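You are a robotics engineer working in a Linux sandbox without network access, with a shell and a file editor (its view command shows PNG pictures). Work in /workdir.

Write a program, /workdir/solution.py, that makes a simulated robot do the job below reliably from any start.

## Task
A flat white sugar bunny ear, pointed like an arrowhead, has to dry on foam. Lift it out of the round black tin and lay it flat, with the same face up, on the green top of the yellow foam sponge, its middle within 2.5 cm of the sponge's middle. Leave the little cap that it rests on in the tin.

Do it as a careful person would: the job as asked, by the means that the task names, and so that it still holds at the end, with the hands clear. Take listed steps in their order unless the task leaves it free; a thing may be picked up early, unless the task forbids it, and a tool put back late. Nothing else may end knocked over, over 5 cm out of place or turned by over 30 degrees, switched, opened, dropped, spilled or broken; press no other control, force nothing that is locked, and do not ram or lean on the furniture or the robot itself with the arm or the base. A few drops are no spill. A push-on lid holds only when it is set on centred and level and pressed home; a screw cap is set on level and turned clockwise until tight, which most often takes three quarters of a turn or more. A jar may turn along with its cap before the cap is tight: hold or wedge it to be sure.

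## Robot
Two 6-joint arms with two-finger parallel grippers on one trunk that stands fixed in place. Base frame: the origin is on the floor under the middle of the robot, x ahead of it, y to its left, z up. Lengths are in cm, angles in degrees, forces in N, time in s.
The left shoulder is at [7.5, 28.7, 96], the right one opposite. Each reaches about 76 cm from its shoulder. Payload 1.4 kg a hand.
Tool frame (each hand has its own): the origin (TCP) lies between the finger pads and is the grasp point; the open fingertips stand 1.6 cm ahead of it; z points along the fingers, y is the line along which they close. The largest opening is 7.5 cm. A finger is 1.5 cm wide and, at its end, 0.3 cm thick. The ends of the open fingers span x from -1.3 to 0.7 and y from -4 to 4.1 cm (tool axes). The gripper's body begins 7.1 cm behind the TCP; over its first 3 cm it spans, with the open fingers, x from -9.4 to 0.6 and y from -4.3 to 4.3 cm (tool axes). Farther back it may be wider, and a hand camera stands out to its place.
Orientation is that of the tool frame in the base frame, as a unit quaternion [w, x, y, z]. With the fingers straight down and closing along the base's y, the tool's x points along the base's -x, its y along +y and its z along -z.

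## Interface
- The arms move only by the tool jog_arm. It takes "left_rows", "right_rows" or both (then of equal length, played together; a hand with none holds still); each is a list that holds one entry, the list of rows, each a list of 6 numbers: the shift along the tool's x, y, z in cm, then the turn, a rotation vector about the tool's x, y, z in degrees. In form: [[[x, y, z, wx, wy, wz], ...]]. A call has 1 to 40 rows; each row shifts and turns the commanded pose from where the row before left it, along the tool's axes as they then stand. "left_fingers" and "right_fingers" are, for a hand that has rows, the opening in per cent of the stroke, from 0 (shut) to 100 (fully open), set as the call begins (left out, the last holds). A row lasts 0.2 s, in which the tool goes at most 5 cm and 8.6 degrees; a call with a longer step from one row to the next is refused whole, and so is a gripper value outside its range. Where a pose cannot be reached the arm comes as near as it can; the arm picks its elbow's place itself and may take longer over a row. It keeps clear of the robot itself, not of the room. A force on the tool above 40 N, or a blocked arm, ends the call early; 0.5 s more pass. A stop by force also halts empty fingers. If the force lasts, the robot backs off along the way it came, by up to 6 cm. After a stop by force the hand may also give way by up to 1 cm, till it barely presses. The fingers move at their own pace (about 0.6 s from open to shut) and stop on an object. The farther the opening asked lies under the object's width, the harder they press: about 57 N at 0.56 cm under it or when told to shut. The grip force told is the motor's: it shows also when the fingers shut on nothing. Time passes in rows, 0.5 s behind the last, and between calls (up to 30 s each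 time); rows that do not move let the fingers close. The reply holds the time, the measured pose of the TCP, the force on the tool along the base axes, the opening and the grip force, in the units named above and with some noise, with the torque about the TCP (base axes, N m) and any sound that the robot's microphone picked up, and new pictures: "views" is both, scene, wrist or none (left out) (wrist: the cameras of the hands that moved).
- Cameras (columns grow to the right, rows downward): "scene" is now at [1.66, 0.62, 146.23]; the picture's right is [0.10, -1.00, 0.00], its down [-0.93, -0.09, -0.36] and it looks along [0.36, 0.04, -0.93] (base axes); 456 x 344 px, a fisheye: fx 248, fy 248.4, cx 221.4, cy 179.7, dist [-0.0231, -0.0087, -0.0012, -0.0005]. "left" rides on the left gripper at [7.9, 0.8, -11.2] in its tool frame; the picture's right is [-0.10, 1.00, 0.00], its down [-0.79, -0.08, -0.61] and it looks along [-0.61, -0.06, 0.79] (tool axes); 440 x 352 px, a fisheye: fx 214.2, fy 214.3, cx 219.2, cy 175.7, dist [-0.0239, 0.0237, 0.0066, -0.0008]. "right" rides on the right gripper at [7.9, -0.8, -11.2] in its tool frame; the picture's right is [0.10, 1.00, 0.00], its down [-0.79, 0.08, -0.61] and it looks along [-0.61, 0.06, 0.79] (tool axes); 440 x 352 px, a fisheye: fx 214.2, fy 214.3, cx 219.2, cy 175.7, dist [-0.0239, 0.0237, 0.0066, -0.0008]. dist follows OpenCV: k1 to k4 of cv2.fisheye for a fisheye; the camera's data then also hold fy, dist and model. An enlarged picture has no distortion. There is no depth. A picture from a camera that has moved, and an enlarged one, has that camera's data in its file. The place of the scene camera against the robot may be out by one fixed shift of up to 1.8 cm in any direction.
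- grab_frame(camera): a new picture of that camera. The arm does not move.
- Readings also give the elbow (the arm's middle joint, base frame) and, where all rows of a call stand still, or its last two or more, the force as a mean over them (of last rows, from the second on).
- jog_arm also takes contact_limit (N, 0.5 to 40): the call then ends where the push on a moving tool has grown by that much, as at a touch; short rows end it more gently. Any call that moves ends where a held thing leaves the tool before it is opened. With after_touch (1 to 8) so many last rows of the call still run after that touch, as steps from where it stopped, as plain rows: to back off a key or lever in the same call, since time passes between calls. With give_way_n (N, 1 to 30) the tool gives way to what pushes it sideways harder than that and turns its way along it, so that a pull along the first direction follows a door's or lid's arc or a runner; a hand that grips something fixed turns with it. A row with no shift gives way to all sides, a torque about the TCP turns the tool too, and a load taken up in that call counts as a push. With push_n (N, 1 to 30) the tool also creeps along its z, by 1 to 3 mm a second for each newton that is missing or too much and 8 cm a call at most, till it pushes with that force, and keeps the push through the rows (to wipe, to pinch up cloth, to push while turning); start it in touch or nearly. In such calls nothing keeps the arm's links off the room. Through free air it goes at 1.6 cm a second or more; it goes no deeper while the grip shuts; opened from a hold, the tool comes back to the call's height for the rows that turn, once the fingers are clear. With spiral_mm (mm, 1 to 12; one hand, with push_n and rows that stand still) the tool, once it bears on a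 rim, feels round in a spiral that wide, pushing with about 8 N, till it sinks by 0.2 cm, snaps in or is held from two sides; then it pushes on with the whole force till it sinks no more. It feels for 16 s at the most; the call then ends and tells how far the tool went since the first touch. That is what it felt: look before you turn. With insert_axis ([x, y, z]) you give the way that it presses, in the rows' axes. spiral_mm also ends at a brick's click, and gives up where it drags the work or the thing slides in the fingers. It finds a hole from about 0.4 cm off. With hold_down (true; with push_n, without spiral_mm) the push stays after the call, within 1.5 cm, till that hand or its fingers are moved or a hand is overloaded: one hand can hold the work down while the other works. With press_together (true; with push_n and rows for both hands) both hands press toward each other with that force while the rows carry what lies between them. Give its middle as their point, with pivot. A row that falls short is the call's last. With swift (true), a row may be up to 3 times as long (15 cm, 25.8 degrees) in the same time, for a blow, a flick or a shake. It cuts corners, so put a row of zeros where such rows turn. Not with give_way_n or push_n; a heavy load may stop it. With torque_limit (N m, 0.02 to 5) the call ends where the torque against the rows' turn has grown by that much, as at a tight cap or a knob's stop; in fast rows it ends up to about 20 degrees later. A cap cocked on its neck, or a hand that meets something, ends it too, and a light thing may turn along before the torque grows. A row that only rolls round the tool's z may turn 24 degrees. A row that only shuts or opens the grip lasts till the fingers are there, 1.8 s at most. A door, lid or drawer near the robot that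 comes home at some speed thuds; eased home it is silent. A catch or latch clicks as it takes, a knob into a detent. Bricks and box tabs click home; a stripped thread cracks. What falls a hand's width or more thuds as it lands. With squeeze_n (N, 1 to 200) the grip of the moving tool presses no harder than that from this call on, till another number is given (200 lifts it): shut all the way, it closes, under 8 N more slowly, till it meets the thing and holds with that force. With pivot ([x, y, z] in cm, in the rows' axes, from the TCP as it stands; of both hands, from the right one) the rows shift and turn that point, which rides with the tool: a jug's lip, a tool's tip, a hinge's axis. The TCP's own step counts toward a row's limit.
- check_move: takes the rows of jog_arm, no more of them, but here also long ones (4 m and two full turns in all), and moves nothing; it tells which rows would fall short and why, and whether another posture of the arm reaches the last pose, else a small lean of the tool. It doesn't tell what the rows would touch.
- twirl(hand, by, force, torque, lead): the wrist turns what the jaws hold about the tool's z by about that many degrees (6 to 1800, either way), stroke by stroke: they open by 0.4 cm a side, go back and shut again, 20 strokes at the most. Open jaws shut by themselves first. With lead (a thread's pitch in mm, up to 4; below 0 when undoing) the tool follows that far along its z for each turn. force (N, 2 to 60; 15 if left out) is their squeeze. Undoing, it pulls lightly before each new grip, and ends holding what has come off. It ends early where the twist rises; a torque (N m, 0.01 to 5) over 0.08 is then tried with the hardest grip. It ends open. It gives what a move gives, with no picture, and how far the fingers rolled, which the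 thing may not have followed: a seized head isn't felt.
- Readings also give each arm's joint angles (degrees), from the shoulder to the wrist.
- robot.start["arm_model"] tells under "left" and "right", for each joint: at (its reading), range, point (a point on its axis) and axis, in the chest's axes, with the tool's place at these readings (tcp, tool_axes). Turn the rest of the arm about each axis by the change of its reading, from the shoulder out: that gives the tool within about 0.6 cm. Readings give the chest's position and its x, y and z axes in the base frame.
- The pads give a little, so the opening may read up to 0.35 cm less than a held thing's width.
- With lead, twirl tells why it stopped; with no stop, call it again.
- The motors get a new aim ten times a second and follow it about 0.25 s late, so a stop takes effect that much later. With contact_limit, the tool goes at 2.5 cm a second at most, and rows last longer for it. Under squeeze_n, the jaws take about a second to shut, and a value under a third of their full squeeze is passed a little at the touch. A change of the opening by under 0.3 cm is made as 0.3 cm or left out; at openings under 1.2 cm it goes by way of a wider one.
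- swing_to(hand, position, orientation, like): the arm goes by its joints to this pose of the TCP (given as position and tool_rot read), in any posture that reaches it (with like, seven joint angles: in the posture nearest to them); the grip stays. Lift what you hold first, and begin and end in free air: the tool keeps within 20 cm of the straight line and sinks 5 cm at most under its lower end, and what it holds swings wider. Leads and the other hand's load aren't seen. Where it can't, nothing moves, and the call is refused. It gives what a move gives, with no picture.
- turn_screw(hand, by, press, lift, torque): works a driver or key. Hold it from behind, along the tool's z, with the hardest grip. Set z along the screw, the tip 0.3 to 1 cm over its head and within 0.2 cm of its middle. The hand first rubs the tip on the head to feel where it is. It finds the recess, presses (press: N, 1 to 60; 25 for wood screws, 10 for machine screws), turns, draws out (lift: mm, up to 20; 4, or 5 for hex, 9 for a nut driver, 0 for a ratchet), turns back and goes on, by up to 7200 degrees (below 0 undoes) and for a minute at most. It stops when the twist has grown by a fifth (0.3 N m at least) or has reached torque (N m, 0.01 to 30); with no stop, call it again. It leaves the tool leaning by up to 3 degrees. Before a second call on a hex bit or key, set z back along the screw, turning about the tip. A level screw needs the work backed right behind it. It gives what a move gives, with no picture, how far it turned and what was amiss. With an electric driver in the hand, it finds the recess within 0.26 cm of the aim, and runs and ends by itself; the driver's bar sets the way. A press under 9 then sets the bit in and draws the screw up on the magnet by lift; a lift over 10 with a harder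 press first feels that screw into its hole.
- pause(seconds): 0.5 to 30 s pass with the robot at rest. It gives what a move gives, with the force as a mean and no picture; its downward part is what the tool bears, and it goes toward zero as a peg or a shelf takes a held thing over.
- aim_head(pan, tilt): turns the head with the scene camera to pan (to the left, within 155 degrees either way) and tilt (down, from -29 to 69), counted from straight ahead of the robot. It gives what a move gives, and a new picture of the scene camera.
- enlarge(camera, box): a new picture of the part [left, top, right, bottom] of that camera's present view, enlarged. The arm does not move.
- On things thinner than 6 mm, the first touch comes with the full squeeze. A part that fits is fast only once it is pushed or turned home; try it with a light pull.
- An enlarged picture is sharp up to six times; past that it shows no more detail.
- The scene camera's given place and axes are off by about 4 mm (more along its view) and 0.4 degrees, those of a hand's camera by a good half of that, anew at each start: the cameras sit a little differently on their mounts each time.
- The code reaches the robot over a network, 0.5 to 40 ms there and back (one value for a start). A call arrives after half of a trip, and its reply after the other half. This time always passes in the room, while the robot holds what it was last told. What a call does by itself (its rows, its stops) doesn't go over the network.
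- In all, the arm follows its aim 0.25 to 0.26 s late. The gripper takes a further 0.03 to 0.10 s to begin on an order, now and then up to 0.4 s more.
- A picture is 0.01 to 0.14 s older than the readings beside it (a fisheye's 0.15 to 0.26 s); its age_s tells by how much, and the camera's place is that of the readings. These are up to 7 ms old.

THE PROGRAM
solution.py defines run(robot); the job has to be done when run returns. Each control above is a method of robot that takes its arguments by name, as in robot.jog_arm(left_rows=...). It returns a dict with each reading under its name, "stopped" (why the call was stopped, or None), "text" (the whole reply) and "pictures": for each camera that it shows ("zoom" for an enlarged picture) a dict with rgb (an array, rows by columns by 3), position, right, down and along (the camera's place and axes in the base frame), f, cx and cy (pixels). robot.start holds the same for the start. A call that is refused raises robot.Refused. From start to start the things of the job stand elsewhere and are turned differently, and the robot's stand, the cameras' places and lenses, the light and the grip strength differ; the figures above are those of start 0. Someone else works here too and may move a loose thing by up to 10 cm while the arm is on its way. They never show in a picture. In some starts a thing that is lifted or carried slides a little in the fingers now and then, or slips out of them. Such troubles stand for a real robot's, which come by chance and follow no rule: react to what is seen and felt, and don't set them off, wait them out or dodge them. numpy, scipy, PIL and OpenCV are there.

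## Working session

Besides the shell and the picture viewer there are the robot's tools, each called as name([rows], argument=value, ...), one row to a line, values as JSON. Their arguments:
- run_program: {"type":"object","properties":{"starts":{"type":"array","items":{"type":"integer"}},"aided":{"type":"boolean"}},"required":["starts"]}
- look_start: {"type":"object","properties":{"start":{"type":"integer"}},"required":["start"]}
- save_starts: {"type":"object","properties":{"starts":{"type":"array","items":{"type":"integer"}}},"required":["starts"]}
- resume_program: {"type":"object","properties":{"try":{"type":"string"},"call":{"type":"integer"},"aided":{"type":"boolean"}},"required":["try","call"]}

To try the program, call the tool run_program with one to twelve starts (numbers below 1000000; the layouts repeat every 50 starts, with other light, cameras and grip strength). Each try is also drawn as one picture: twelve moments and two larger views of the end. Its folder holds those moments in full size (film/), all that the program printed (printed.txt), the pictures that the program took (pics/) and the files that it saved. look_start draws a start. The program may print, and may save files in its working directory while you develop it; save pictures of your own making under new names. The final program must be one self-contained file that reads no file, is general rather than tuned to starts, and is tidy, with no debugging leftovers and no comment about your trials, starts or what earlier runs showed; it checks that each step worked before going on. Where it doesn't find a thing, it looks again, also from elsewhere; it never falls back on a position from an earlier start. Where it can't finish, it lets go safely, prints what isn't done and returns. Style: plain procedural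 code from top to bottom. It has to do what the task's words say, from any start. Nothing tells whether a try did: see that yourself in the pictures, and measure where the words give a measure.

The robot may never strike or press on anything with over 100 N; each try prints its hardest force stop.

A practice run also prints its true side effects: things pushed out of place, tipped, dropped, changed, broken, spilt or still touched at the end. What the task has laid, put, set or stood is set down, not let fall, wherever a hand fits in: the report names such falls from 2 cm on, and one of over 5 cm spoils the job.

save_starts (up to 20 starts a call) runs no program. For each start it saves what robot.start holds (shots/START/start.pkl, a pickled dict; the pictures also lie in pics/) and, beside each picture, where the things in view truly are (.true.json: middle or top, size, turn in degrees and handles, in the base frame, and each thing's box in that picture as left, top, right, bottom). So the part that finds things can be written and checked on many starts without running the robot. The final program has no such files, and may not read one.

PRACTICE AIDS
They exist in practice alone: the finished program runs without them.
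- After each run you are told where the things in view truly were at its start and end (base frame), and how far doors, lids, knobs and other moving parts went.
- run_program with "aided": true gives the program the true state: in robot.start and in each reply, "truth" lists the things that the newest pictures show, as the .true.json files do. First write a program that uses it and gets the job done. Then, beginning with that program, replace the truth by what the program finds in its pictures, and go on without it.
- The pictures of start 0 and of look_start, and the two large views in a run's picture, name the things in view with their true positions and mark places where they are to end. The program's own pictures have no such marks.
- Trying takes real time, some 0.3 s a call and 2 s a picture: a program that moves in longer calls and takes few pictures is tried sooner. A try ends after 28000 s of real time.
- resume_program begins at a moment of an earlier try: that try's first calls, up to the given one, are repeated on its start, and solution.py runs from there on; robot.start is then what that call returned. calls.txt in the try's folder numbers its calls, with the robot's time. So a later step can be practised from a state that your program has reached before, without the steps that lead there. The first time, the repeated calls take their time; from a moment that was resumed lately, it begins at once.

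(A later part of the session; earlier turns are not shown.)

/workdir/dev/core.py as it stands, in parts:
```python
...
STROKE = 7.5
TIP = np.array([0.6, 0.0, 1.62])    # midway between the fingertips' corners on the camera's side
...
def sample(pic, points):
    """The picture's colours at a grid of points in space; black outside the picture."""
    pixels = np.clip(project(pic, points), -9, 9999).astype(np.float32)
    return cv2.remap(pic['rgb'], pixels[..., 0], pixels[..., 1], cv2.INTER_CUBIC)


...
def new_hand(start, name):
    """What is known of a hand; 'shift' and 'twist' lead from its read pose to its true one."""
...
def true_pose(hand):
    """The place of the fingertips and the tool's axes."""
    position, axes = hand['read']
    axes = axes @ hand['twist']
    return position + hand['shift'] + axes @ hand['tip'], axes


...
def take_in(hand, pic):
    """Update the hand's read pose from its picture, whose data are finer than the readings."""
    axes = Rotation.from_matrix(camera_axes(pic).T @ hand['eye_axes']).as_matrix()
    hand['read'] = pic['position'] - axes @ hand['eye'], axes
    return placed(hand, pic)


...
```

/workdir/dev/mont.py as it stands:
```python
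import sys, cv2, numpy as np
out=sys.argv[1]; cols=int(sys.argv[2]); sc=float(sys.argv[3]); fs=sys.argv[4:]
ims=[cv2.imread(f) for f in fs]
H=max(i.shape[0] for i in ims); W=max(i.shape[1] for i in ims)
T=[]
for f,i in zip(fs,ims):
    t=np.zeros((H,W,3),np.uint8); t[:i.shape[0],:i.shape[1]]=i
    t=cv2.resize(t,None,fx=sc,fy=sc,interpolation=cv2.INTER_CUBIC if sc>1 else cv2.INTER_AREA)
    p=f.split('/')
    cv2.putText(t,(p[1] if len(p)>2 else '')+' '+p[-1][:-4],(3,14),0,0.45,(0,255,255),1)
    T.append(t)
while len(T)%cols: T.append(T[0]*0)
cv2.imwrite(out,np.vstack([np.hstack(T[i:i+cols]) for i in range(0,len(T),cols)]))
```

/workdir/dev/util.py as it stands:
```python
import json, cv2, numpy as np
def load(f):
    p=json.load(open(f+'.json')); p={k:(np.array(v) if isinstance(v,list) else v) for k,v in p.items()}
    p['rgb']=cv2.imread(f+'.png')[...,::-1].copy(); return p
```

run_program(starts=[1,2,4,5,6,7,8,9,10,11,12,22], aided=true)

```text
start 1: the program ran to its end; ended at 25 s after 25 calls; force stops 0; side effects: none; picture: runs/009_start1/film.png
truly, at the start (base frame, cm): sugar bunny ear middle [46.0, -14.2, 77.7], turned 0.0 degrees; sponge middle [47.8, 19.2, 77.6]; cake tin middle [46.0, -14.2, 79.7], turned -90.0 degrees; lid middle [46.0, -14.2, 76.9], turned -90.0 degrees; tub lid middle [66.5, 9.3, 76.4], turned -90.0 degrees; ramekin middle [62.5, -11.7, 78.3], turned -90.0 degrees
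truly, at the end (base frame, cm): sugar bunny ear middle [46.0, -14.2, 77.7], turned 0.0 degrees; sponge middle [47.8, 19.2, 77.6]; cake tin middle [46.0, -14.2, 79.7], turned -90.0 degrees; lid middle [46.0, -14.2, 76.9], turned -90.0 degrees; ramekin middle [62.5, -11.7, 78.3], turned -90.0 degrees; golden syrup bottle flip lid middle [73.0, -17.2, 93.1], turned to -0.0 degrees (shut 0.0, open 150.0); golden syrup bottle middle [73.0, -17.2, 84.3], turned -70.0 degrees; tub lid middle [66.5, 9.3, 76.4], turned -90.0 degrees; plain cupcake in a yellow case middle [74.1, -32.3, 80.2]
truly, parts that move: golden syrup bottle flip lid turns from 0 (shut) to 150 (open) degrees: -0 at the start, -0 to -0 on the way, -0 at the end
ears [None, array([ 47.177, -13.458,  77.9  ,   6.366,  -0.001,   0.   ]), None] true [46.0, -14.2, 77.7]
sponge [48.968 20.187 79.2  ] [47.8, 19.2, 77.6]
   tips [array([-4.46,  1.48]), array([3.787, 1.448])] 8.247032258064518 [ 0.5   -0.33   1.637] [  7.92  -0.82 -11.19]
   located right 757 [0.79 2.05 1.02] [-0.97 -7.16 -2.31]
12 [ 47.372 -13.359  77.819   6.285   0.003   0.   ]
   located right 557 [0.9  2.02 0.72] [-0.94 -7.2  -2.87]
6 [ 47.228 -13.36   78.003   6.285  -0.003   0.   ]
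   located right 290 [0.94 1.97 0.77] [-1.02 -7.14 -2.92]
2.5 [ 47.107 -13.394  78.133   6.284  -0.007   0.   ]
1.5 [ 47.209 -13.417  78.041   6.283   0.008  -0.001]

start 2: the program ran to its end; ended at 25 s after 25 calls; force stops 0; side effects: none; picture: runs/009_start2/film.png
truly, at the start (base frame, cm): sugar bunny ear middle [38.6, -7.0, 77.7], turned 0.0 degrees; sponge middle [40.8, 19.5, 77.6]; cake tin middle [38.6, -7.0, 79.7], turned -90.0 degrees; lid middle [38.6, -7.0, 76.9], turned -90.0 degrees; tub lid middle [59.1, 16.5, 76.4], turned -90.0 degrees; ramekin middle [55.1, -4.5, 78.3], turned -90.0 degrees; golden syrup bottle flip lid middle [65.6, -10.0, 93.1], turned to -0.0 degrees (shut 0.0, open 150.0)
truly, at the end (base frame, cm): sugar bunny ear middle [38.6, -7.0, 77.7], turned 0.0 degrees; sponge middle [40.8, 19.5, 77.6]; cake tin middle [38.6, -7.0, 79.7], turned -90.0 degrees; lid middle [38.6, -7.0, 76.9], turned -90.0 degrees; ramekin middle [55.1, -4.5, 78.3], turned -90.0 degrees; golden syrup bottle flip lid middle [65.6, -10.0, 93.1], turned to -0.0 degrees (shut 0.0, open 150.0); golden syrup bottle middle [65.6, -10.0, 84.3], turned -70.0 degrees; tub lid middle [59.1, 16.5, 76.4], turned -90.0 degrees; plain cupcake in a yellow case middle [66.7, -25.1, 80.2]
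truly, parts that move: golden syrup bottle flip lid turns from 0 (shut) to 150 (open) degrees: -0 at the start, -0 to -0 on the way, -0 at the end
ears [array([37.221, -6.37 , 77.9  ,  6.28 , -0.001,  0.   ]), array([37.189, -6.376, 77.9  ,  6.276, -0.002,  0.   ]), None] true [38.6, -7.0, 77.7]
sponge [39.483 20.093 79.2  ] [40.8, 19.5, 77.6]
   tips [array([-4.101,  1.856]), array([4.365, 1.848])] 8.466000000000001 [0.692 0.121 1.689] [  7.96  -0.72 -11.16]
   located right 489 [-1.81  1.6   0.49] [-1.47 -4.37  3.79]
12 [37.357 -6.325 77.837  6.284  0.002  0.   ]
   located right 343 [-1.72  1.54  0.36] [-1.   -4.6   3.46]
6 [37.248 -6.337 77.936  6.286  0.001  0.   ]
   located right 156 [-1.67  1.48  0.39] [-0.97 -4.57  3.41]
2.5 [37.161 -6.359 78.025  6.284 -0.002 -0.   ]
1.5 [37.193 -6.35  77.968  6.282  0.005 -0.   ]

start 4: the program ran to its end; ended at 26 s after 25 calls; force stops 0; side effects: none; picture: runs/009_start4/film.png
truly, at the start (base frame, cm): sugar bunny ear middle [56.0, -16.9, 77.7], turned 0.0 degrees; sponge middle [58.5, 0.0, 77.6]; cake tin middle [56.0, -16.9, 79.7], turned -90.0 degrees
truly, at the end (base frame, cm): sugar bunny ear middle [56.0, -16.9, 77.7], turned 0.0 degrees; sponge middle [58.5, 0.0, 77.6]; cake tin middle [56.0, -16.9, 79.7], turned -90.0 degrees; lid middle [56.0, -16.9, 76.9], turned -90.0 degrees; ramekin middle [72.5, -14.4, 78.3], turned -90.0 degrees; golden syrup bottle middle [83.0, -19.9, 84.3], turned -70.0 degrees; tub lid middle [76.5, 6.6, 76.4], turned -90.0 degrees; plain cupcake in a yellow case middle [84.1, -35.0, 80.2]
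truly, parts that move: golden syrup bottle flip lid turns from 0 (shut) to 150 (open) degrees: -0 at the start, -0 to -0 on the way, -0 at the end
ears [array([ 56.125, -18.698,  77.9  ,   6.282,  -0.001,   0.   ]), array([ 56.149, -18.719,  77.9  ,   6.279,  -0.001,   0.   ]), None] true [56.0, -16.9, 77.7]
sponge [58.533 -1.677 79.2  ] [58.5, 0.0, 77.6]
   tips [array([-4.161,  1.952]), array([4.276, 1.928])] 8.436516129032258 [0.667 0.05  1.821] [  8.02  -0.8  -11.17]
   located right 604 [-0.14 -1.74  0.62] [ 1.76 -1.44 -0.45]
12 [ 56.095 -18.645  78.114   6.28    0.007   0.   ]
   located right 422 [-0.07 -1.77  0.49] [ 1.78 -1.4  -0.48]
6 [ 56.117 -18.643  78.042   6.28    0.008   0.   ]
   located right 208 [-0.01 -1.74  0.43] [ 1.74 -1.34 -0.52]
2.5 [ 56.086 -18.655  78.064   6.28    0.006  -0.   ]
1.5 [ 56.098 -18.739  78.078   6.279   0.009  -0.   ]

start 5: the program ran to its end; ended at 25 s after 25 calls; force stops 0; side effects: none; picture: runs/009_start5/film.png
truly, at the start (base frame, cm): sugar bunny ear middle [55.5, -12.0, 77.7], turned 0.0 degrees; sponge middle [50.3, 22.9, 77.6]; cake tin middle [55.5, -12.0, 79.7], turned -90.0 degrees
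truly, at the end (base frame, cm): sugar bunny ear middle [55.5, -12.0, 77.7], turned 0.0 degrees; sponge middle [50.3, 22.9, 77.6]; cake tin middle [55.5, -12.0, 79.7], turned -90.0 degrees; lid middle [55.5, -12.0, 76.9], turned -90.0 degrees; ramekin middle [72.0, -9.5, 78.3], turned -90.0 degrees; golden syrup bottle middle [82.5, -15.0, 84.3], turned -70.0 degrees; tub lid middle [76.0, 11.5, 76.4], turned -90.0 degrees; plain cupcake in a yellow case middle [83.6, -30.1, 80.2]
truly, parts that move: golden syrup bottle flip lid turns from 0 (shut) to 150 (open) degrees: -0 at the start, -0 to -0 on the way, -0 at the end
ears [None, None, None] true [55.5, -12.0, 77.7]
sponge [50.94  23.242 79.2  ] [50.3, 22.9, 77.6]
   tips [array([-4.289,  1.76 ]), array([4.05, 1.76])] 8.339419354838714 [ 0.582 -0.118  1.792] [  7.92  -0.8  -11.21]
   located right 388 [0.4  0.34 0.68] [-2.86 -1.85  1.84]
12 None
   located right 320 [0.5  0.4  0.56] [-2.89 -1.75  1.96]
6 [ 56.235 -11.866  78.021   6.283  -0.011   0.   ]
   located right 167 [0.43 0.54 0.52] [-2.9  -1.77  1.76]
2.5 [ 56.205 -11.889  78.031   6.285  -0.002  -0.   ]
1.5 [ 56.253 -11.897  77.966   6.282   0.002  -0.   ]

start 6: the program ran to its end; ended at 24 s after 25 calls; force stops 0; side effects: none; picture: runs/009_start6/film.png
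truly, at the start (base frame, cm): sugar bunny ear middle [56.0, -14.0, 77.7], turned 0.0 degrees; sponge middle [57.0, 14.3, 77.6]; cake tin middle [56.0, -14.0, 79.7], turned -90.0 degrees
truly, at the end (base frame, cm): sugar bunny ear middle [56.0, -14.0, 77.7], turned 0.0 degrees; sponge middle [57.0, 14.3, 77.6]; cake tin middle [56.0, -14.0, 79.7], turned -90.0 degrees; lid middle [56.0, -14.0, 76.9], turned -90.0 degrees; ramekin middle [72.5, -11.5, 78.3], turned -90.0 degrees; golden syrup bottle flip lid middle [83.0, -17.0, 93.1], turned to -0.0 degrees (shut 0.0, open 150.0); golden syrup bottle middle [83.0, -17.0, 84.3], turned -70.0 degrees; tub lid middle [76.5, 9.5, 76.4], turned -90.0 degrees; plain cupcake in a yellow case middle [84.1, -32.0, 80.2]
truly, parts that move: golden syrup bottle flip lid turns from 0 (shut) to 150 (open) degrees: -0 at the start, -0 to -0 on the way, -0 at the end
ears [array([ 56.162, -14.214,  77.9  ,   6.358,  -0.   ,   0.   ]), array([ 56.212, -14.194,  77.9  ,   6.32 ,  -0.002,   0.001]), None] true [56.0, -14.0, 77.7]
sponge [57.338 14.058 79.2  ] [57.0, 14.3, 77.6]
   tips [array([-4.309,  1.712]), array([4.2 , 1.68])] 8.50987096774194 [ 0.73  -0.067  1.469] [  8.    -0.78 -11.2 ]
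   located right 572 [0.44 0.1  0.19] [ 0.28 -2.49 -2.53]
12 [ 56.412 -14.098  77.822   6.282   0.004   0.   ]
   located right 371 [0.41 0.29 0.17] [ 0.15 -2.47 -2.91]
6 [ 56.419 -14.14   77.828   6.282   0.006   0.   ]
   located right 148 [0.44 0.27 0.19] [ 0.19 -2.41 -2.87]
2.5 [ 56.404 -14.161  77.861   6.28    0.006  -0.   ]
1.5 [ 56.39  -14.184  77.887   6.282   0.009   0.   ]

start 7: the program ran to its end; ended at 24 s after 25 calls; force stops 0; side effects: none; picture: runs/009_start7/film.png
truly, at the start (base frame, cm): sugar bunny ear middle [51.0, -12.9, 77.7], turned 0.0 degrees; sponge middle [59.5, 20.4, 77.6]; cake tin middle [51.0, -12.9, 79.7], turned -90.0 degrees; lid middle [51.0, -12.9, 76.9], turned -90.0 degrees
truly, at the end (base frame, cm): sugar bunny ear middle [51.0, -12.9, 77.7], turned 0.0 degrees; sponge middle [59.5, 20.4, 77.6]; cake tin middle [51.0, -12.9, 79.7], turned -90.0 degrees; lid middle [51.0, -12.9, 76.9], turned -90.0 degrees; ramekin middle [67.5, -10.4, 78.3], turned -90.0 degrees; golden syrup bottle flip lid middle [78.0, -15.9, 93.1], turned to -0.0 degrees (shut 0.0, open 150.0); golden syrup bottle middle [78.0, -15.9, 84.3], turned -70.0 degrees; tub lid middle [71.5, 10.6, 76.4], turned -90.0 degrees; plain cupcake in a yellow case middle [79.1, -31.0, 80.2]
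truly, parts that move: golden syrup bottle flip lid turns from 0 (shut) to 150 (open) degrees: -0 at the start, -0 to -0 on the way, -0 at the end
ears [array([ 51.487, -14.043,  77.9  ,   6.317,  -0.001,   0.   ]), array([ 51.49 , -14.035,  77.9  ,   6.297,  -0.001,   0.   ]), None] true [51.0, -12.9, 77.7]
sponge [59.796 19.263 79.2  ] [59.5, 20.4, 77.6]
   tips [array([-4.053,  1.44 ]), array([4.14, 1.48])] 8.192258064516132 [0.449 0.061 1.719] [  7.98  -0.82 -11.18]
   located right 377 [ 0.18 -1.36  0.3 ] [-0.49 -0.02 -0.82]
12 [ 51.5   -13.986  78.02    6.283  -0.003   0.   ]
   located right 246 [ 0.25 -1.43  0.24] [-0.55  0.04 -0.8 ]
6 [ 51.626 -13.962  77.882   6.289   0.013  -0.   ]
   located right 102 [ 0.21 -1.36  0.2 ] [-0.63 -0.   -0.9 ]
2.5 [ 51.552 -13.994  77.955   6.277   0.006  -0.   ]
1.5 [ 51.522 -14.044  77.993   6.281   0.007  -0.001]

start 8: the program ran to its end; ended at 26 s after 25 calls; force stops 0; side effects: none; picture: runs/009_start8/film.png
truly, at the start (base frame, cm): sugar bunny ear middle [51.0, -2.5, 77.7], turned 0.0 degrees; sponge middle [53.5, 23.0, 77.6]; cake tin middle [51.0, -2.5, 79.7], turned -90.0 degrees
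truly, at the end (base frame, cm): sugar bunny ear middle [51.0, -2.5, 77.7], turned 0.0 degrees; sponge middle [53.5, 23.0, 77.6]; cake tin middle [51.0, -2.5, 79.7], turned -90.0 degrees; lid middle [51.0, -2.5, 76.9], turned -90.0 degrees; ramekin middle [67.5, 0.0, 78.3], turned -90.0 degrees; golden syrup bottle middle [78.0, -5.5, 84.3], turned -70.0 degrees; tub lid middle [71.5, 21.0, 76.4], turned -90.0 degrees; plain cupcake in a yellow case middle [79.1, -20.6, 80.2]
truly, parts that move: golden syrup bottle flip lid turns from 0 (shut) to 150 (open) degrees: -0 at the start, -0 to -0 on the way, -0 at the end
ears [array([52.146, -1.982, 77.9  ,  6.281, -0.001,  0.   ]), array([52.171, -1.997, 77.9  ,  6.303, -0.002,  0.   ]), None] true [51.0, -2.5, 77.7]
sponge [54.468 23.552 79.2  ] [53.5, 23.0, 77.6]
   tips [array([-4.28,  1.76]), array([4.243, 1.808])] 8.522709677419357 [ 0.74  -0.034  1.536] [  7.91  -0.83 -11.23]
   located right 205 [ 1.29 -0.22 -0.27] [-0.29  2.75 -0.41]
12 [52.21  -1.894 77.969  6.29   0.003  0.   ]
   located right 133 [ 1.37 -0.38 -0.48] [-0.26  2.96 -0.43]
6 [52.282 -1.95  77.899  6.291  0.01   0.   ]
   located right 85 [ 1.3  -0.19 -0.4 ] [-0.38  2.78 -0.61]
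2.5 [52.257 -1.971 77.919  6.286  0.006 -0.   ]
1.5 [52.201 -1.948 77.969  6.289  0.006  0.   ]

start 9: the program ran to its end; ended at 24 s after 25 calls; force stops 0; side effects: none; picture: runs/009_start9/film.png
truly, at the start (base frame, cm): sugar bunny ear middle [46.4, -7.0, 77.7], turned 0.0 degrees; sponge middle [45.7, 27.3, 77.6]; cake tin middle [46.4, -7.0, 79.7], turned -90.0 degrees; lid middle [46.4, -7.0, 76.9], turned -90.0 degrees; tub lid middle [66.9, 16.5, 76.4], turned -90.0 degrees
truly, at the end (base frame, cm): sugar bunny ear middle [46.4, -7.0, 77.7], turned 0.0 degrees; sponge middle [45.7, 27.3, 77.6]; cake tin middle [46.4, -7.0, 79.7], turned -90.0 degrees; lid middle [46.4, -7.0, 76.9], turned -90.0 degrees; ramekin middle [62.9, -4.5, 78.3], turned -90.0 degrees; golden syrup bottle flip lid middle [73.4, -10.0, 93.1], turned to -0.0 degrees (shut 0.0, open 150.0); golden syrup bottle middle [73.4, -10.0, 84.3], turned -70.0 degrees; tub lid middle [66.9, 16.5, 76.4], turned -90.0 degrees; plain cupcake in a yellow case middle [74.5, -25.1, 80.2]
truly, parts that move: golden syrup bottle flip lid turns from 0 (shut) to 150 (open) degrees: -0 at the start, -0 to -0 on the way, -0 at the end
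ears [array([46.29 , -4.867, 77.9  ,  6.337, -0.001,  0.   ]), array([46.33 , -4.852, 77.9  ,  6.309, -0.001,  0.   ]), None] true [46.4, -7.0, 77.7]
sponge [45.54  29.669 79.2  ] [45.7, 27.3, 77.6]
   tips [array([-3.821,  1.576]), array([4.418, 1.544])] 8.23883870967742 [0.492 0.314 1.747] [  7.92  -0.72 -11.19]
   located right 830 [-0.53  2.34  0.7 ] [-2.71 -2.64 -1.78]
12 [46.378 -4.768 78.034  6.286  0.005  0.   ]
   located right 565 [-0.54  2.5   0.57] [-2.78 -2.51 -2.02]
6 [46.385 -4.791 77.94   6.286  0.007  0.   ]
   located right 263 [-0.51  2.48  0.56] [-2.76 -2.5  -1.99]
2.5 [46.371 -4.814 77.943  6.284  0.004 -0.   ]
1.5 [46.386 -4.814 77.939  6.285  0.007  0.   ]

start 10: the program ran to its end; ended at 36 s after 37 calls; force stops 0; side effects: none; picture: runs/009_start10/film.png
truly, at the start (base frame, cm): sugar bunny ear middle [51.0, -12.1, 77.7], turned 0.0 degrees; sponge middle [47.8, 10.8, 77.6]; cake tin middle [51.0, -12.1, 79.7], turned -90.0 degrees
truly, at the end (base frame, cm): sugar bunny ear middle [51.0, -12.1, 77.7], turned 0.0 degrees; sponge middle [47.8, 10.8, 77.6]; cake tin middle [51.0, -12.1, 79.7], turned -90.0 degrees; lid middle [51.0, -12.1, 76.9], turned -90.0 degrees; ramekin middle [67.5, -9.6, 78.3], turned -90.0 degrees; golden syrup bottle flip lid middle [78.0, -15.1, 93.1], turned to -0.0 degrees (shut 0.0, open 150.0); golden syrup bottle middle [78.0, -15.1, 84.3], turned -70.0 degrees; tub lid middle [71.5, 11.4, 76.4], turned -90.0 degrees; plain cupcake in a yellow case middle [79.1, -30.2, 80.2]
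truly, parts that move: golden syrup bottle flip lid turns from 0 (shut) to 150 (open) degrees: -0 at the start, -0 to -0 on the way, -0 at the end
ears [array([ 50.256, -11.374,  77.9  ,   6.316,  -0.001,   0.   ]), array([ 50.249, -11.325,  77.9  ,   6.293,  -0.002,   0.   ]), None] true [51.0, -12.1, 77.7]
sponge [47.128 11.533 79.2  ] [47.8, 10.8, 77.6]
   located right 792 [-0.66  0.64 -0.49] [-0.01 -0.57 -0.95]
12 [ 50.357 -11.252  77.928   6.279   0.001   0.   ]
   located right 434 [-0.73  0.8  -0.5 ] [-0.04 -0.57 -1.24]
6 [ 50.389 -11.307  77.899   6.279   0.003  -0.   ]
   located right 210 [-0.73  0.8  -0.49] [-0.12 -0.52 -1.17]
2.5 [ 50.363 -11.273  77.914   6.279   0.006  -0.   ]
1.5 [ 50.37  -11.276  77.917   6.276   0.007  -0.   ]

start 11: the program ran to its end; ended at 26 s after 25 calls; force stops 0; side effects: none; picture: runs/009_start11/film.png
truly, at the start (base frame, cm): sugar bunny ear middle [41.8, -7.0, 77.7], turned 0.0 degrees; sponge middle [50.9, 24.8, 77.6]; cake tin middle [41.8, -7.0, 79.7], turned -90.0 degrees; lid middle [41.8, -7.0, 76.9], turned -90.0 degrees; tub lid middle [62.3, 16.5, 76.4], turned -90.0 degrees; ramekin middle [58.3, -4.5, 78.3], turned -90.0 degrees; golden syrup bottle flip lid middle [68.8, -10.0, 93.1], turned to -0.0 degrees (shut 0.0, open 150.0)
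truly, at the end (base frame, cm): sugar bunny ear middle [41.8, -7.0, 77.7], turned 0.0 degrees; sponge middle [50.9, 24.8, 77.6]; cake tin middle [41.8, -7.0, 79.7], turned -90.0 degrees; lid middle [41.8, -7.0, 76.9], turned -90.0 degrees; ramekin middle [58.3, -4.5, 78.3], turned -90.0 degrees; golden syrup bottle flip lid middle [68.8, -10.0, 93.1], turned to -0.0 degrees (shut 0.0, open 150.0); golden syrup bottle middle [68.8, -10.0, 84.3], turned -70.0 degrees; tub lid middle [62.3, 16.5, 76.4], turned -90.0 degrees; plain cupcake in a yellow case middle [69.9, -25.1, 80.2]
truly, parts that move: golden syrup bottle flip lid turns from 0 (shut) to 150 (open) degrees: -0 at the start, -0 to -0 on the way, -0 at the end
ears [array([41.797, -7.741, 77.9  ,  6.308, -0.001,  0.   ]), array([41.814, -7.739, 77.9  ,  6.289, -0.001,  0.   ]), None] true [41.8, -7.0, 77.7]
sponge [50.798 24.112 79.2  ] [50.9, 24.8, 77.6]
   tips [array([-4.473,  1.52 ]), array([3.804, 1.52 ])] 8.276774193548388 [ 0.526 -0.329  1.648] [  7.98  -0.82 -11.21]
   located right 365 [-0.37  0.11  0.43] [-1.05 -1.92  3.89]
12 [41.798 -7.684 78.022  6.284 -0.001  0.   ]
   located right 221 [-0.47  0.2   0.36] [-1.09 -1.97  3.69]
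6 [41.789 -7.681 78.04   6.285  0.004 -0.   ]
   located right 117 [-0.44  0.13  0.31] [-1.   -2.04  3.73]
2.5 [41.801 -7.707 77.99   6.282  0.003 -0.   ]
1.5 [41.813 -7.716 77.965  6.283  0.005  0.   ]

start 12: the program ran to its end; ended at 24 s after 25 calls; force stops 0; side effects: none; picture: runs/009_start12/film.png
truly, at the start (base frame, cm): sugar bunny ear middle [50.4, -12.0, 77.7], turned 0.0 degrees; sponge middle [51.9, 22.1, 77.6]; cake tin middle [50.4, -12.0, 79.7], turned -90.0 degrees; lid middle [50.4, -12.0, 76.9], turned -90.0 degrees
truly, at the end (base frame, cm): sugar bunny ear middle [50.4, -12.0, 77.7], turned 0.0 degrees; sponge middle [51.9, 22.1, 77.6]; cake tin middle [50.4, -12.0, 79.7], turned -90.0 degrees; lid middle [50.4, -12.0, 76.9], turned -90.0 degrees; ramekin middle [66.9, -9.5, 78.3], turned -90.0 degrees; golden syrup bottle middle [77.4, -15.0, 84.3], turned -70.0 degrees; tub lid middle [70.9, 11.5, 76.4], turned -90.0 degrees; plain cupcake in a yellow case middle [78.5, -30.1, 80.2]
truly, parts that move: golden syrup bottle flip lid turns from 0 (shut) to 150 (open) degrees: -0 at the start, -0 to -0 on the way, -0 at the end
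ears [array([ 49.285, -12.035,  77.9  ,   6.298,  -0.001,   0.   ]), array([ 49.28 , -12.047,  77.9  ,   6.282,  -0.001,   0.   ]), None] true [50.4, -12.0, 77.7]
sponge [50.579 22.345 79.2  ] [51.9, 22.1, 77.6]
   tips [array([-4.252,  2.048]), array([4.375, 2.08 ])] 8.627806451612905 [0.827 0.037 1.653] [  7.93  -0.72 -11.18]
   located right 205 [-0.88 -0.78  0.11] [ 1.37  3.04 -1.39]
12 [ 49.249 -11.985  78.115   6.286  -0.004   0.   ]
   located right 146 [-0.95 -0.68 -0.05] [ 1.35  2.83 -1.57]
6 [ 49.316 -11.996  77.95    6.286  -0.004   0.   ]
   located right 74 [-0.94 -0.61 -0.09] [ 1.37  2.87 -1.59]
2.5 [ 49.159 -12.022  78.13    6.281  -0.002  -0.001]
1.5 [ 49.181 -12.028  78.113   6.281   0.     -0.001]

start 22: the program ran to its end; ended at 26 s after 25 calls; force stops 0; side effects: none; picture: runs/009_start22/film.png
truly, at the start (base frame, cm): sugar bunny ear middle [51.0, -14.1, 77.7], turned 0.0 degrees; sponge middle [48.9, 14.8, 77.6]; cake tin middle [51.0, -14.1, 79.7], turned -90.0 degrees; lid middle [51.0, -14.1, 76.9], turned -90.0 degrees
truly, at the end (base frame, cm): sugar bunny ear middle [51.0, -14.1, 77.7], turned 0.0 degrees; sponge middle [48.9, 14.8, 77.6]; cake tin middle [51.0, -14.1, 79.7], turned -90.0 degrees; lid middle [51.0, -14.1, 76.9], turned -90.0 degrees; ramekin middle [67.5, -11.6, 78.3], turned -90.0 degrees; golden syrup bottle flip lid middle [78.0, -17.1, 93.1], turned to -0.0 degrees (shut 0.0, open 150.0); golden syrup bottle middle [78.0, -17.1, 84.3], turned -70.0 degrees; tub lid middle [71.5, 9.4, 76.4], turned -90.0 degrees; plain cupcake in a yellow case middle [79.1, -32.1, 80.2]
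truly, parts that move: golden syrup bottle flip lid turns from 0 (shut) to 150 (open) degrees: -0 at the start, -0 to -0 on the way, -0 at the end
ears [array([ 50.242, -13.12 ,  77.9  ,   6.349,  -0.001,   0.   ]), array([ 50.276, -13.147,  77.9  ,   6.349,  -0.001,   0.   ]), None] true [51.0, -14.1, 77.7]
sponge [48.08 15.82 79.2 ] [48.9, 14.8, 77.6]
   tips [array([-4.013,  1.416]), array([4.319, 1.488])] 8.332451612903226 [0.576 0.156 1.494] [  7.93  -0.7  -11.17]
   located right 496 [-0.88  1.16  0.5 ] [-2.69 -2.88  2.3 ]
12 [ 50.478 -13.106  77.732   6.286  -0.      0.   ]
   located right 327 [-0.86  1.33  0.37] [-2.77 -2.91  2.2 ]
6 [ 50.374 -13.089  77.905   6.285   0.002   0.   ]
   located right 155 [-0.84  1.3   0.4 ] [-2.72 -2.99  2.19]
2.5 [ 50.287 -13.115  78.01    6.281   0.     -0.   ]
1.5 [ 50.269 -13.113  77.968   6.28    0.004  -0.   ]
```

```bash
cd /workdir; ls runs/009_start5/pics runs/009_start10/pics | grep png | tr '\n' ' '; fs=""; for s in 1 2 5 6 8 12 22; do d=runs/009_start$s/pics; fs="$fs $d/008_zoom.png $(ls $d/*_zoom.png | tail -4)"; done; python dev/mont.py dev/a.png 5 0.6 $fs; python -c "
import cv2; print(cv2.imread('/workdir/dev/a.png').shape)"
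```

```text
000_left.png 000_right.png 000_scene.png 003_scene.png 004_zoom.png 005_zoom.png 006_zoom.png 007_scene.png 008_zoom.png 012_zoom.png 013_zoom.png 016_zoom.png 017_zoom.png 021_zoom.png 022_zoom.png 026_zoom.png 027_zoom.png 031_right.png 032_zoom.png 034_right.png 035_zoom.png 037_right.png 038_zoom.png 041_zoom.png 000_left.png 000_right.png 000_scene.png 003_scene.png 004_zoom.png 005_zoom.png 006_zoom.png 007_scene.png 008_zoom.png 012_zoom.png 013_zoom.png 017_right.png 018_zoom.png 020_right.png 021_zoom.png 023_right.png 024_zoom.png 027_zoom.png (1918, 1370, 3)
```

View /workdir/dev/a.png

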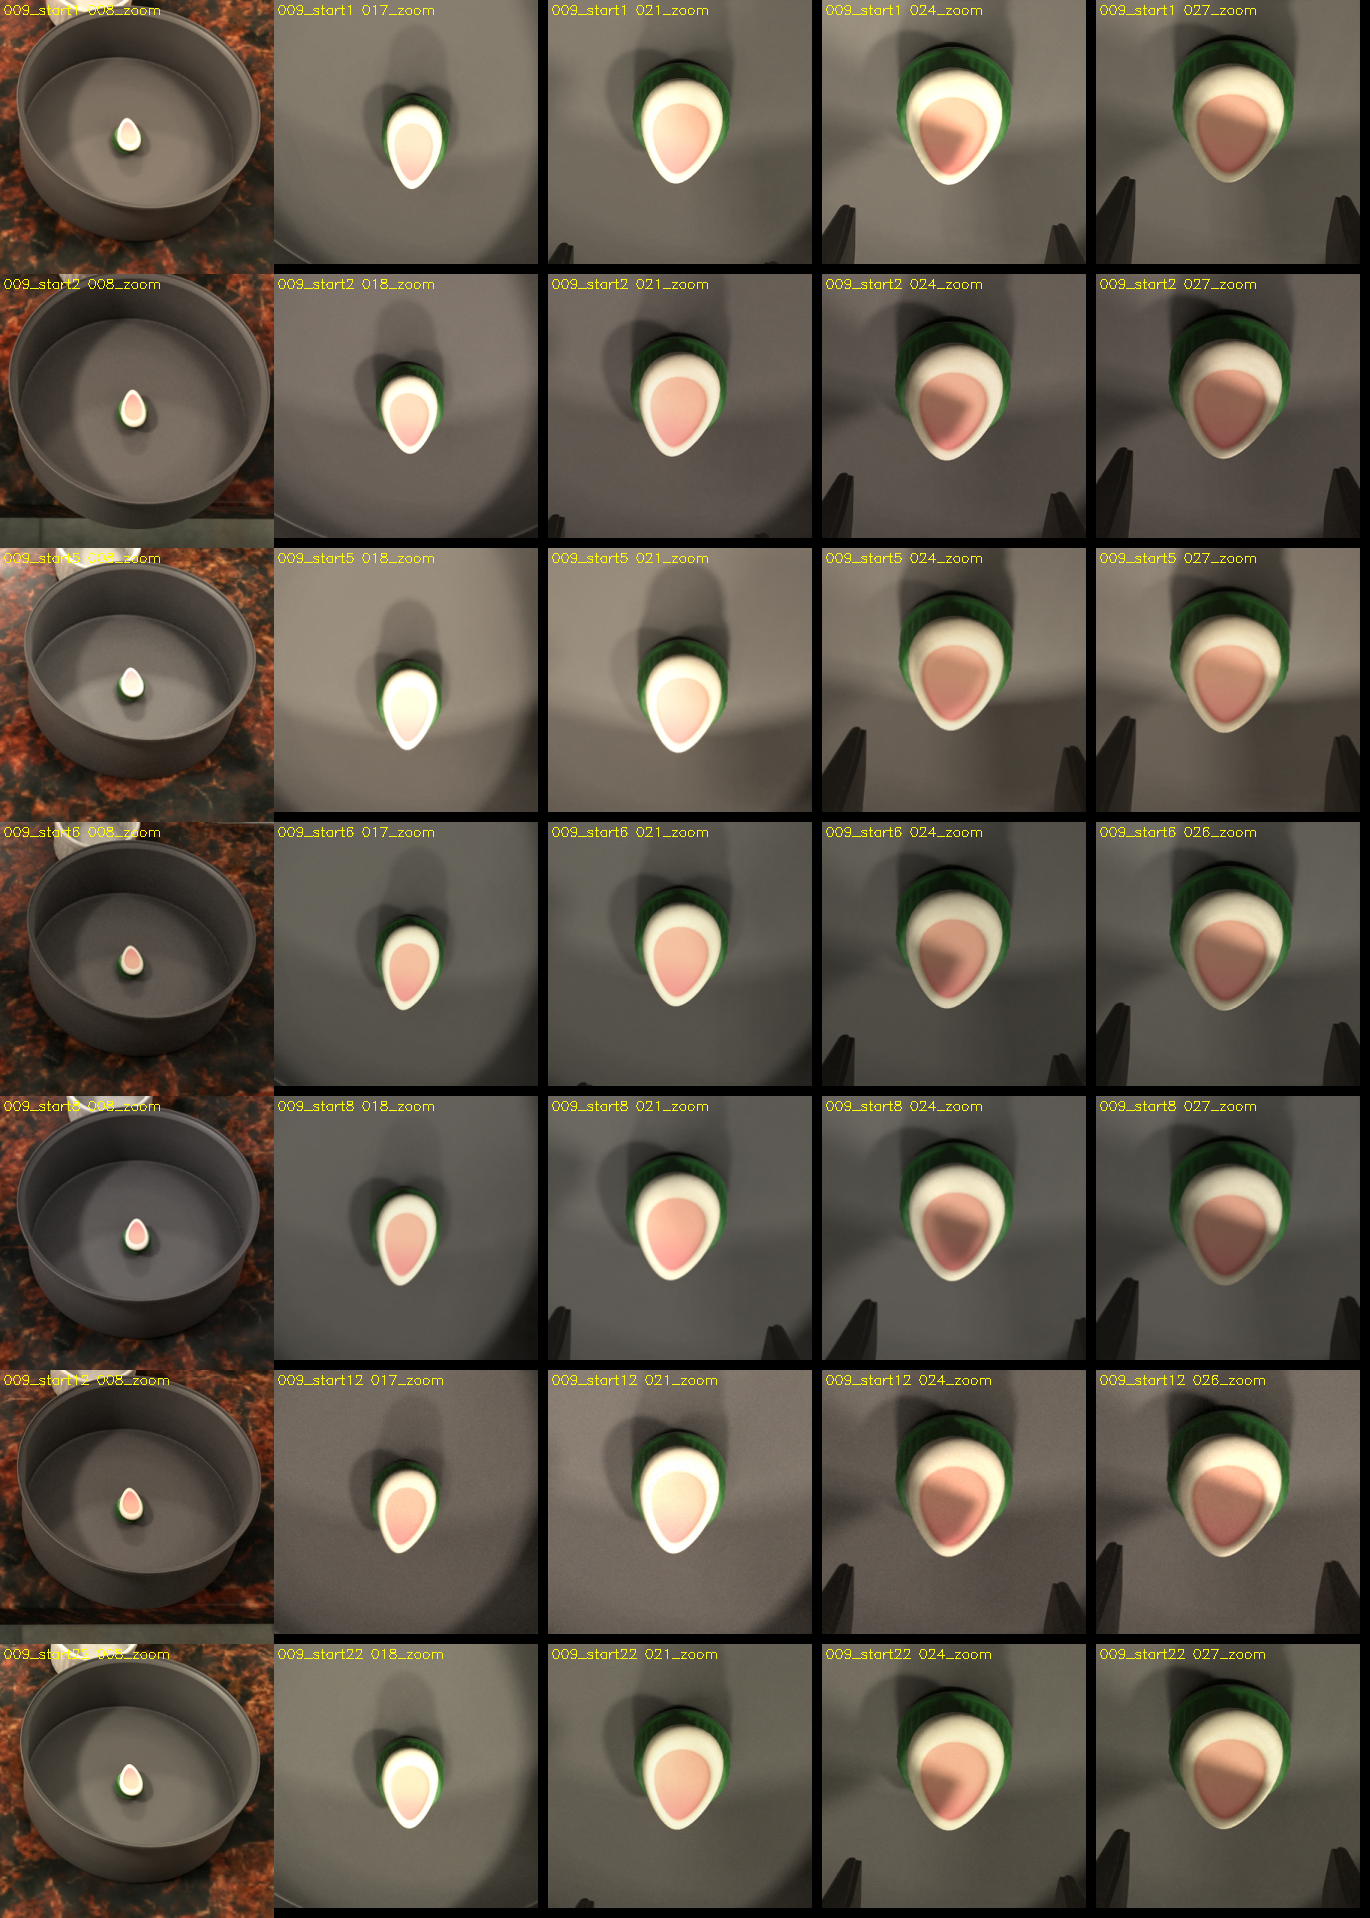

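```bash
cd /workdir; d=runs/009_start10/pics; python dev/mont.py dev/a.png 4 0.8 $d/012_zoom.png $d/013_zoom.png $d/016_zoom.png $d/017_zoom.png $d/021_zoom.png $d/022_zoom.png $d/026_zoom.png $d/027_zoom.png runs/009_start5/pics/012_zoom.png runs/009_start5/pics/013_zoom.png runs/009_start8/pics/012_zoom.png runs/009_start8/pics/013_zoom.png; cat runs/009_start10/calls.txt | cut -c1-200 | head -30
```

```text
1 2.7 s jog_arm
2 4.1 s jog_arm
3 5.4 s aim_head
4 5.4 s enlarge
5 5.4 s enlarge
6 5.5 s enlarge
7 6.5 s aim_head
8 8.2 s enlarge
9 10.9 s jog_arm
10 12.5 s jog_arm
11 12.5 s enlarge
12 12.5 s enlarge
13 14.3 s jog_arm
14 15.8 s jog_arm
15 15.9 s enlarge
16 15.9 s enlarge
17 18.1 s jog_arm
18 19.6 s jog_arm
19 19.6 s enlarge
20 19.7 s enlarge
21 21.8 s jog_arm
22 23.4 s jog_arm
23 23.4 s enlarge
24 23.4 s enlarge
25 25.2 s jog_arm
26 28.5 s jog_arm
27 28.6 s grab_frame
28 29.4 s enlarge
29 30.8 s jog_arm
30 30.9 s grab_frame
```

View /workdir/dev/a.png

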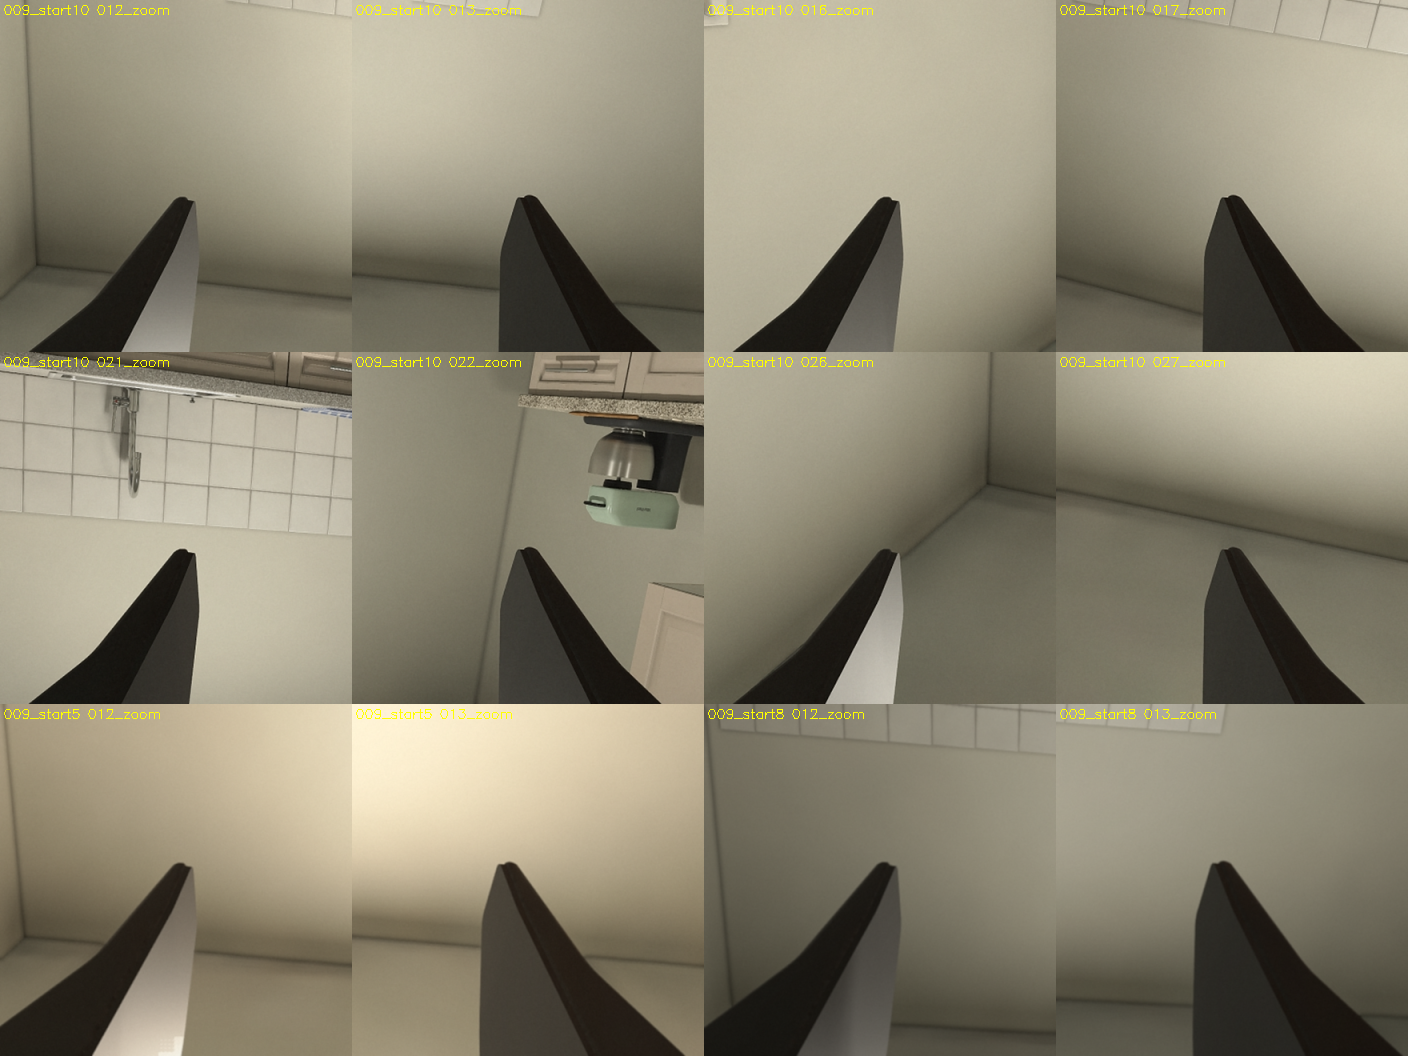

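```bash
cd /workdir; cat > dev/t_tip.py <<'E'
import sys, pickle; sys.path.insert(0,'dev')
from core import *
from util import load
s=10
start=pickle.load(open(f'shots/{s}/start.pkl','rb'))
hand=new_hand(start,'right')
out=[]
for f,side in (('012',-1),('013',1),('016',-1),('017',1),('021',-1),('022',1)):
    pic=take_in(hand,load(f'runs/009_start{s}/pics/{f}_zoom'))
    step=0.008
    y, z = np.meshgrid(side * (STROKE / 2 + np.arange(-0.6, 1.4, step)), np.arange(2.6, -0.6, -step))
    tip, axes = true_pose(hand)
    grey = sample(pic, tip + (np.stack([0 * y + TIP[0], y, z], -1) - hand['tip']) @ axes.T).mean(-1)
    dark, light = np.percentile(grey, [5, 70])
    count, labels, stats, _ = cv2.connectedComponentsWithStats((grey < (dark + light) / 2).astype(np.uint8))
    finger = labels == 1 + np.argmax(stats[1:, cv2.CC_STAT_AREA])
    end = np.argmax(finger.sum(1) >= 5)
    rows = np.arange(end + round(0.3 / step), end + round(1.3 / step))
    back = y[0, -1 - np.argmax(finger[rows, ::-1], 1)]
    print(dark,light,end,z[end,0],back.mean(),np.std(back - np.polyval(np.polyfit(rows, back, 1), rows)))
    out.append(np.vstack([grey,finger*200]))
cv2.imwrite('dev/a.png',np.hstack(out))
E
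python dev/t_tip.py
```

```text
Traceback (most recent call last):
  File "/workdir/dev/t_tip.py", line 19, in <module>
    back = y[0, -1 - np.argmax(finger[rows, ::-1], 1)]
                               ~~~~~~^^^^^^^^^^^^
IndexError: index 400 is out of bounds for axis 0 with size 400
```

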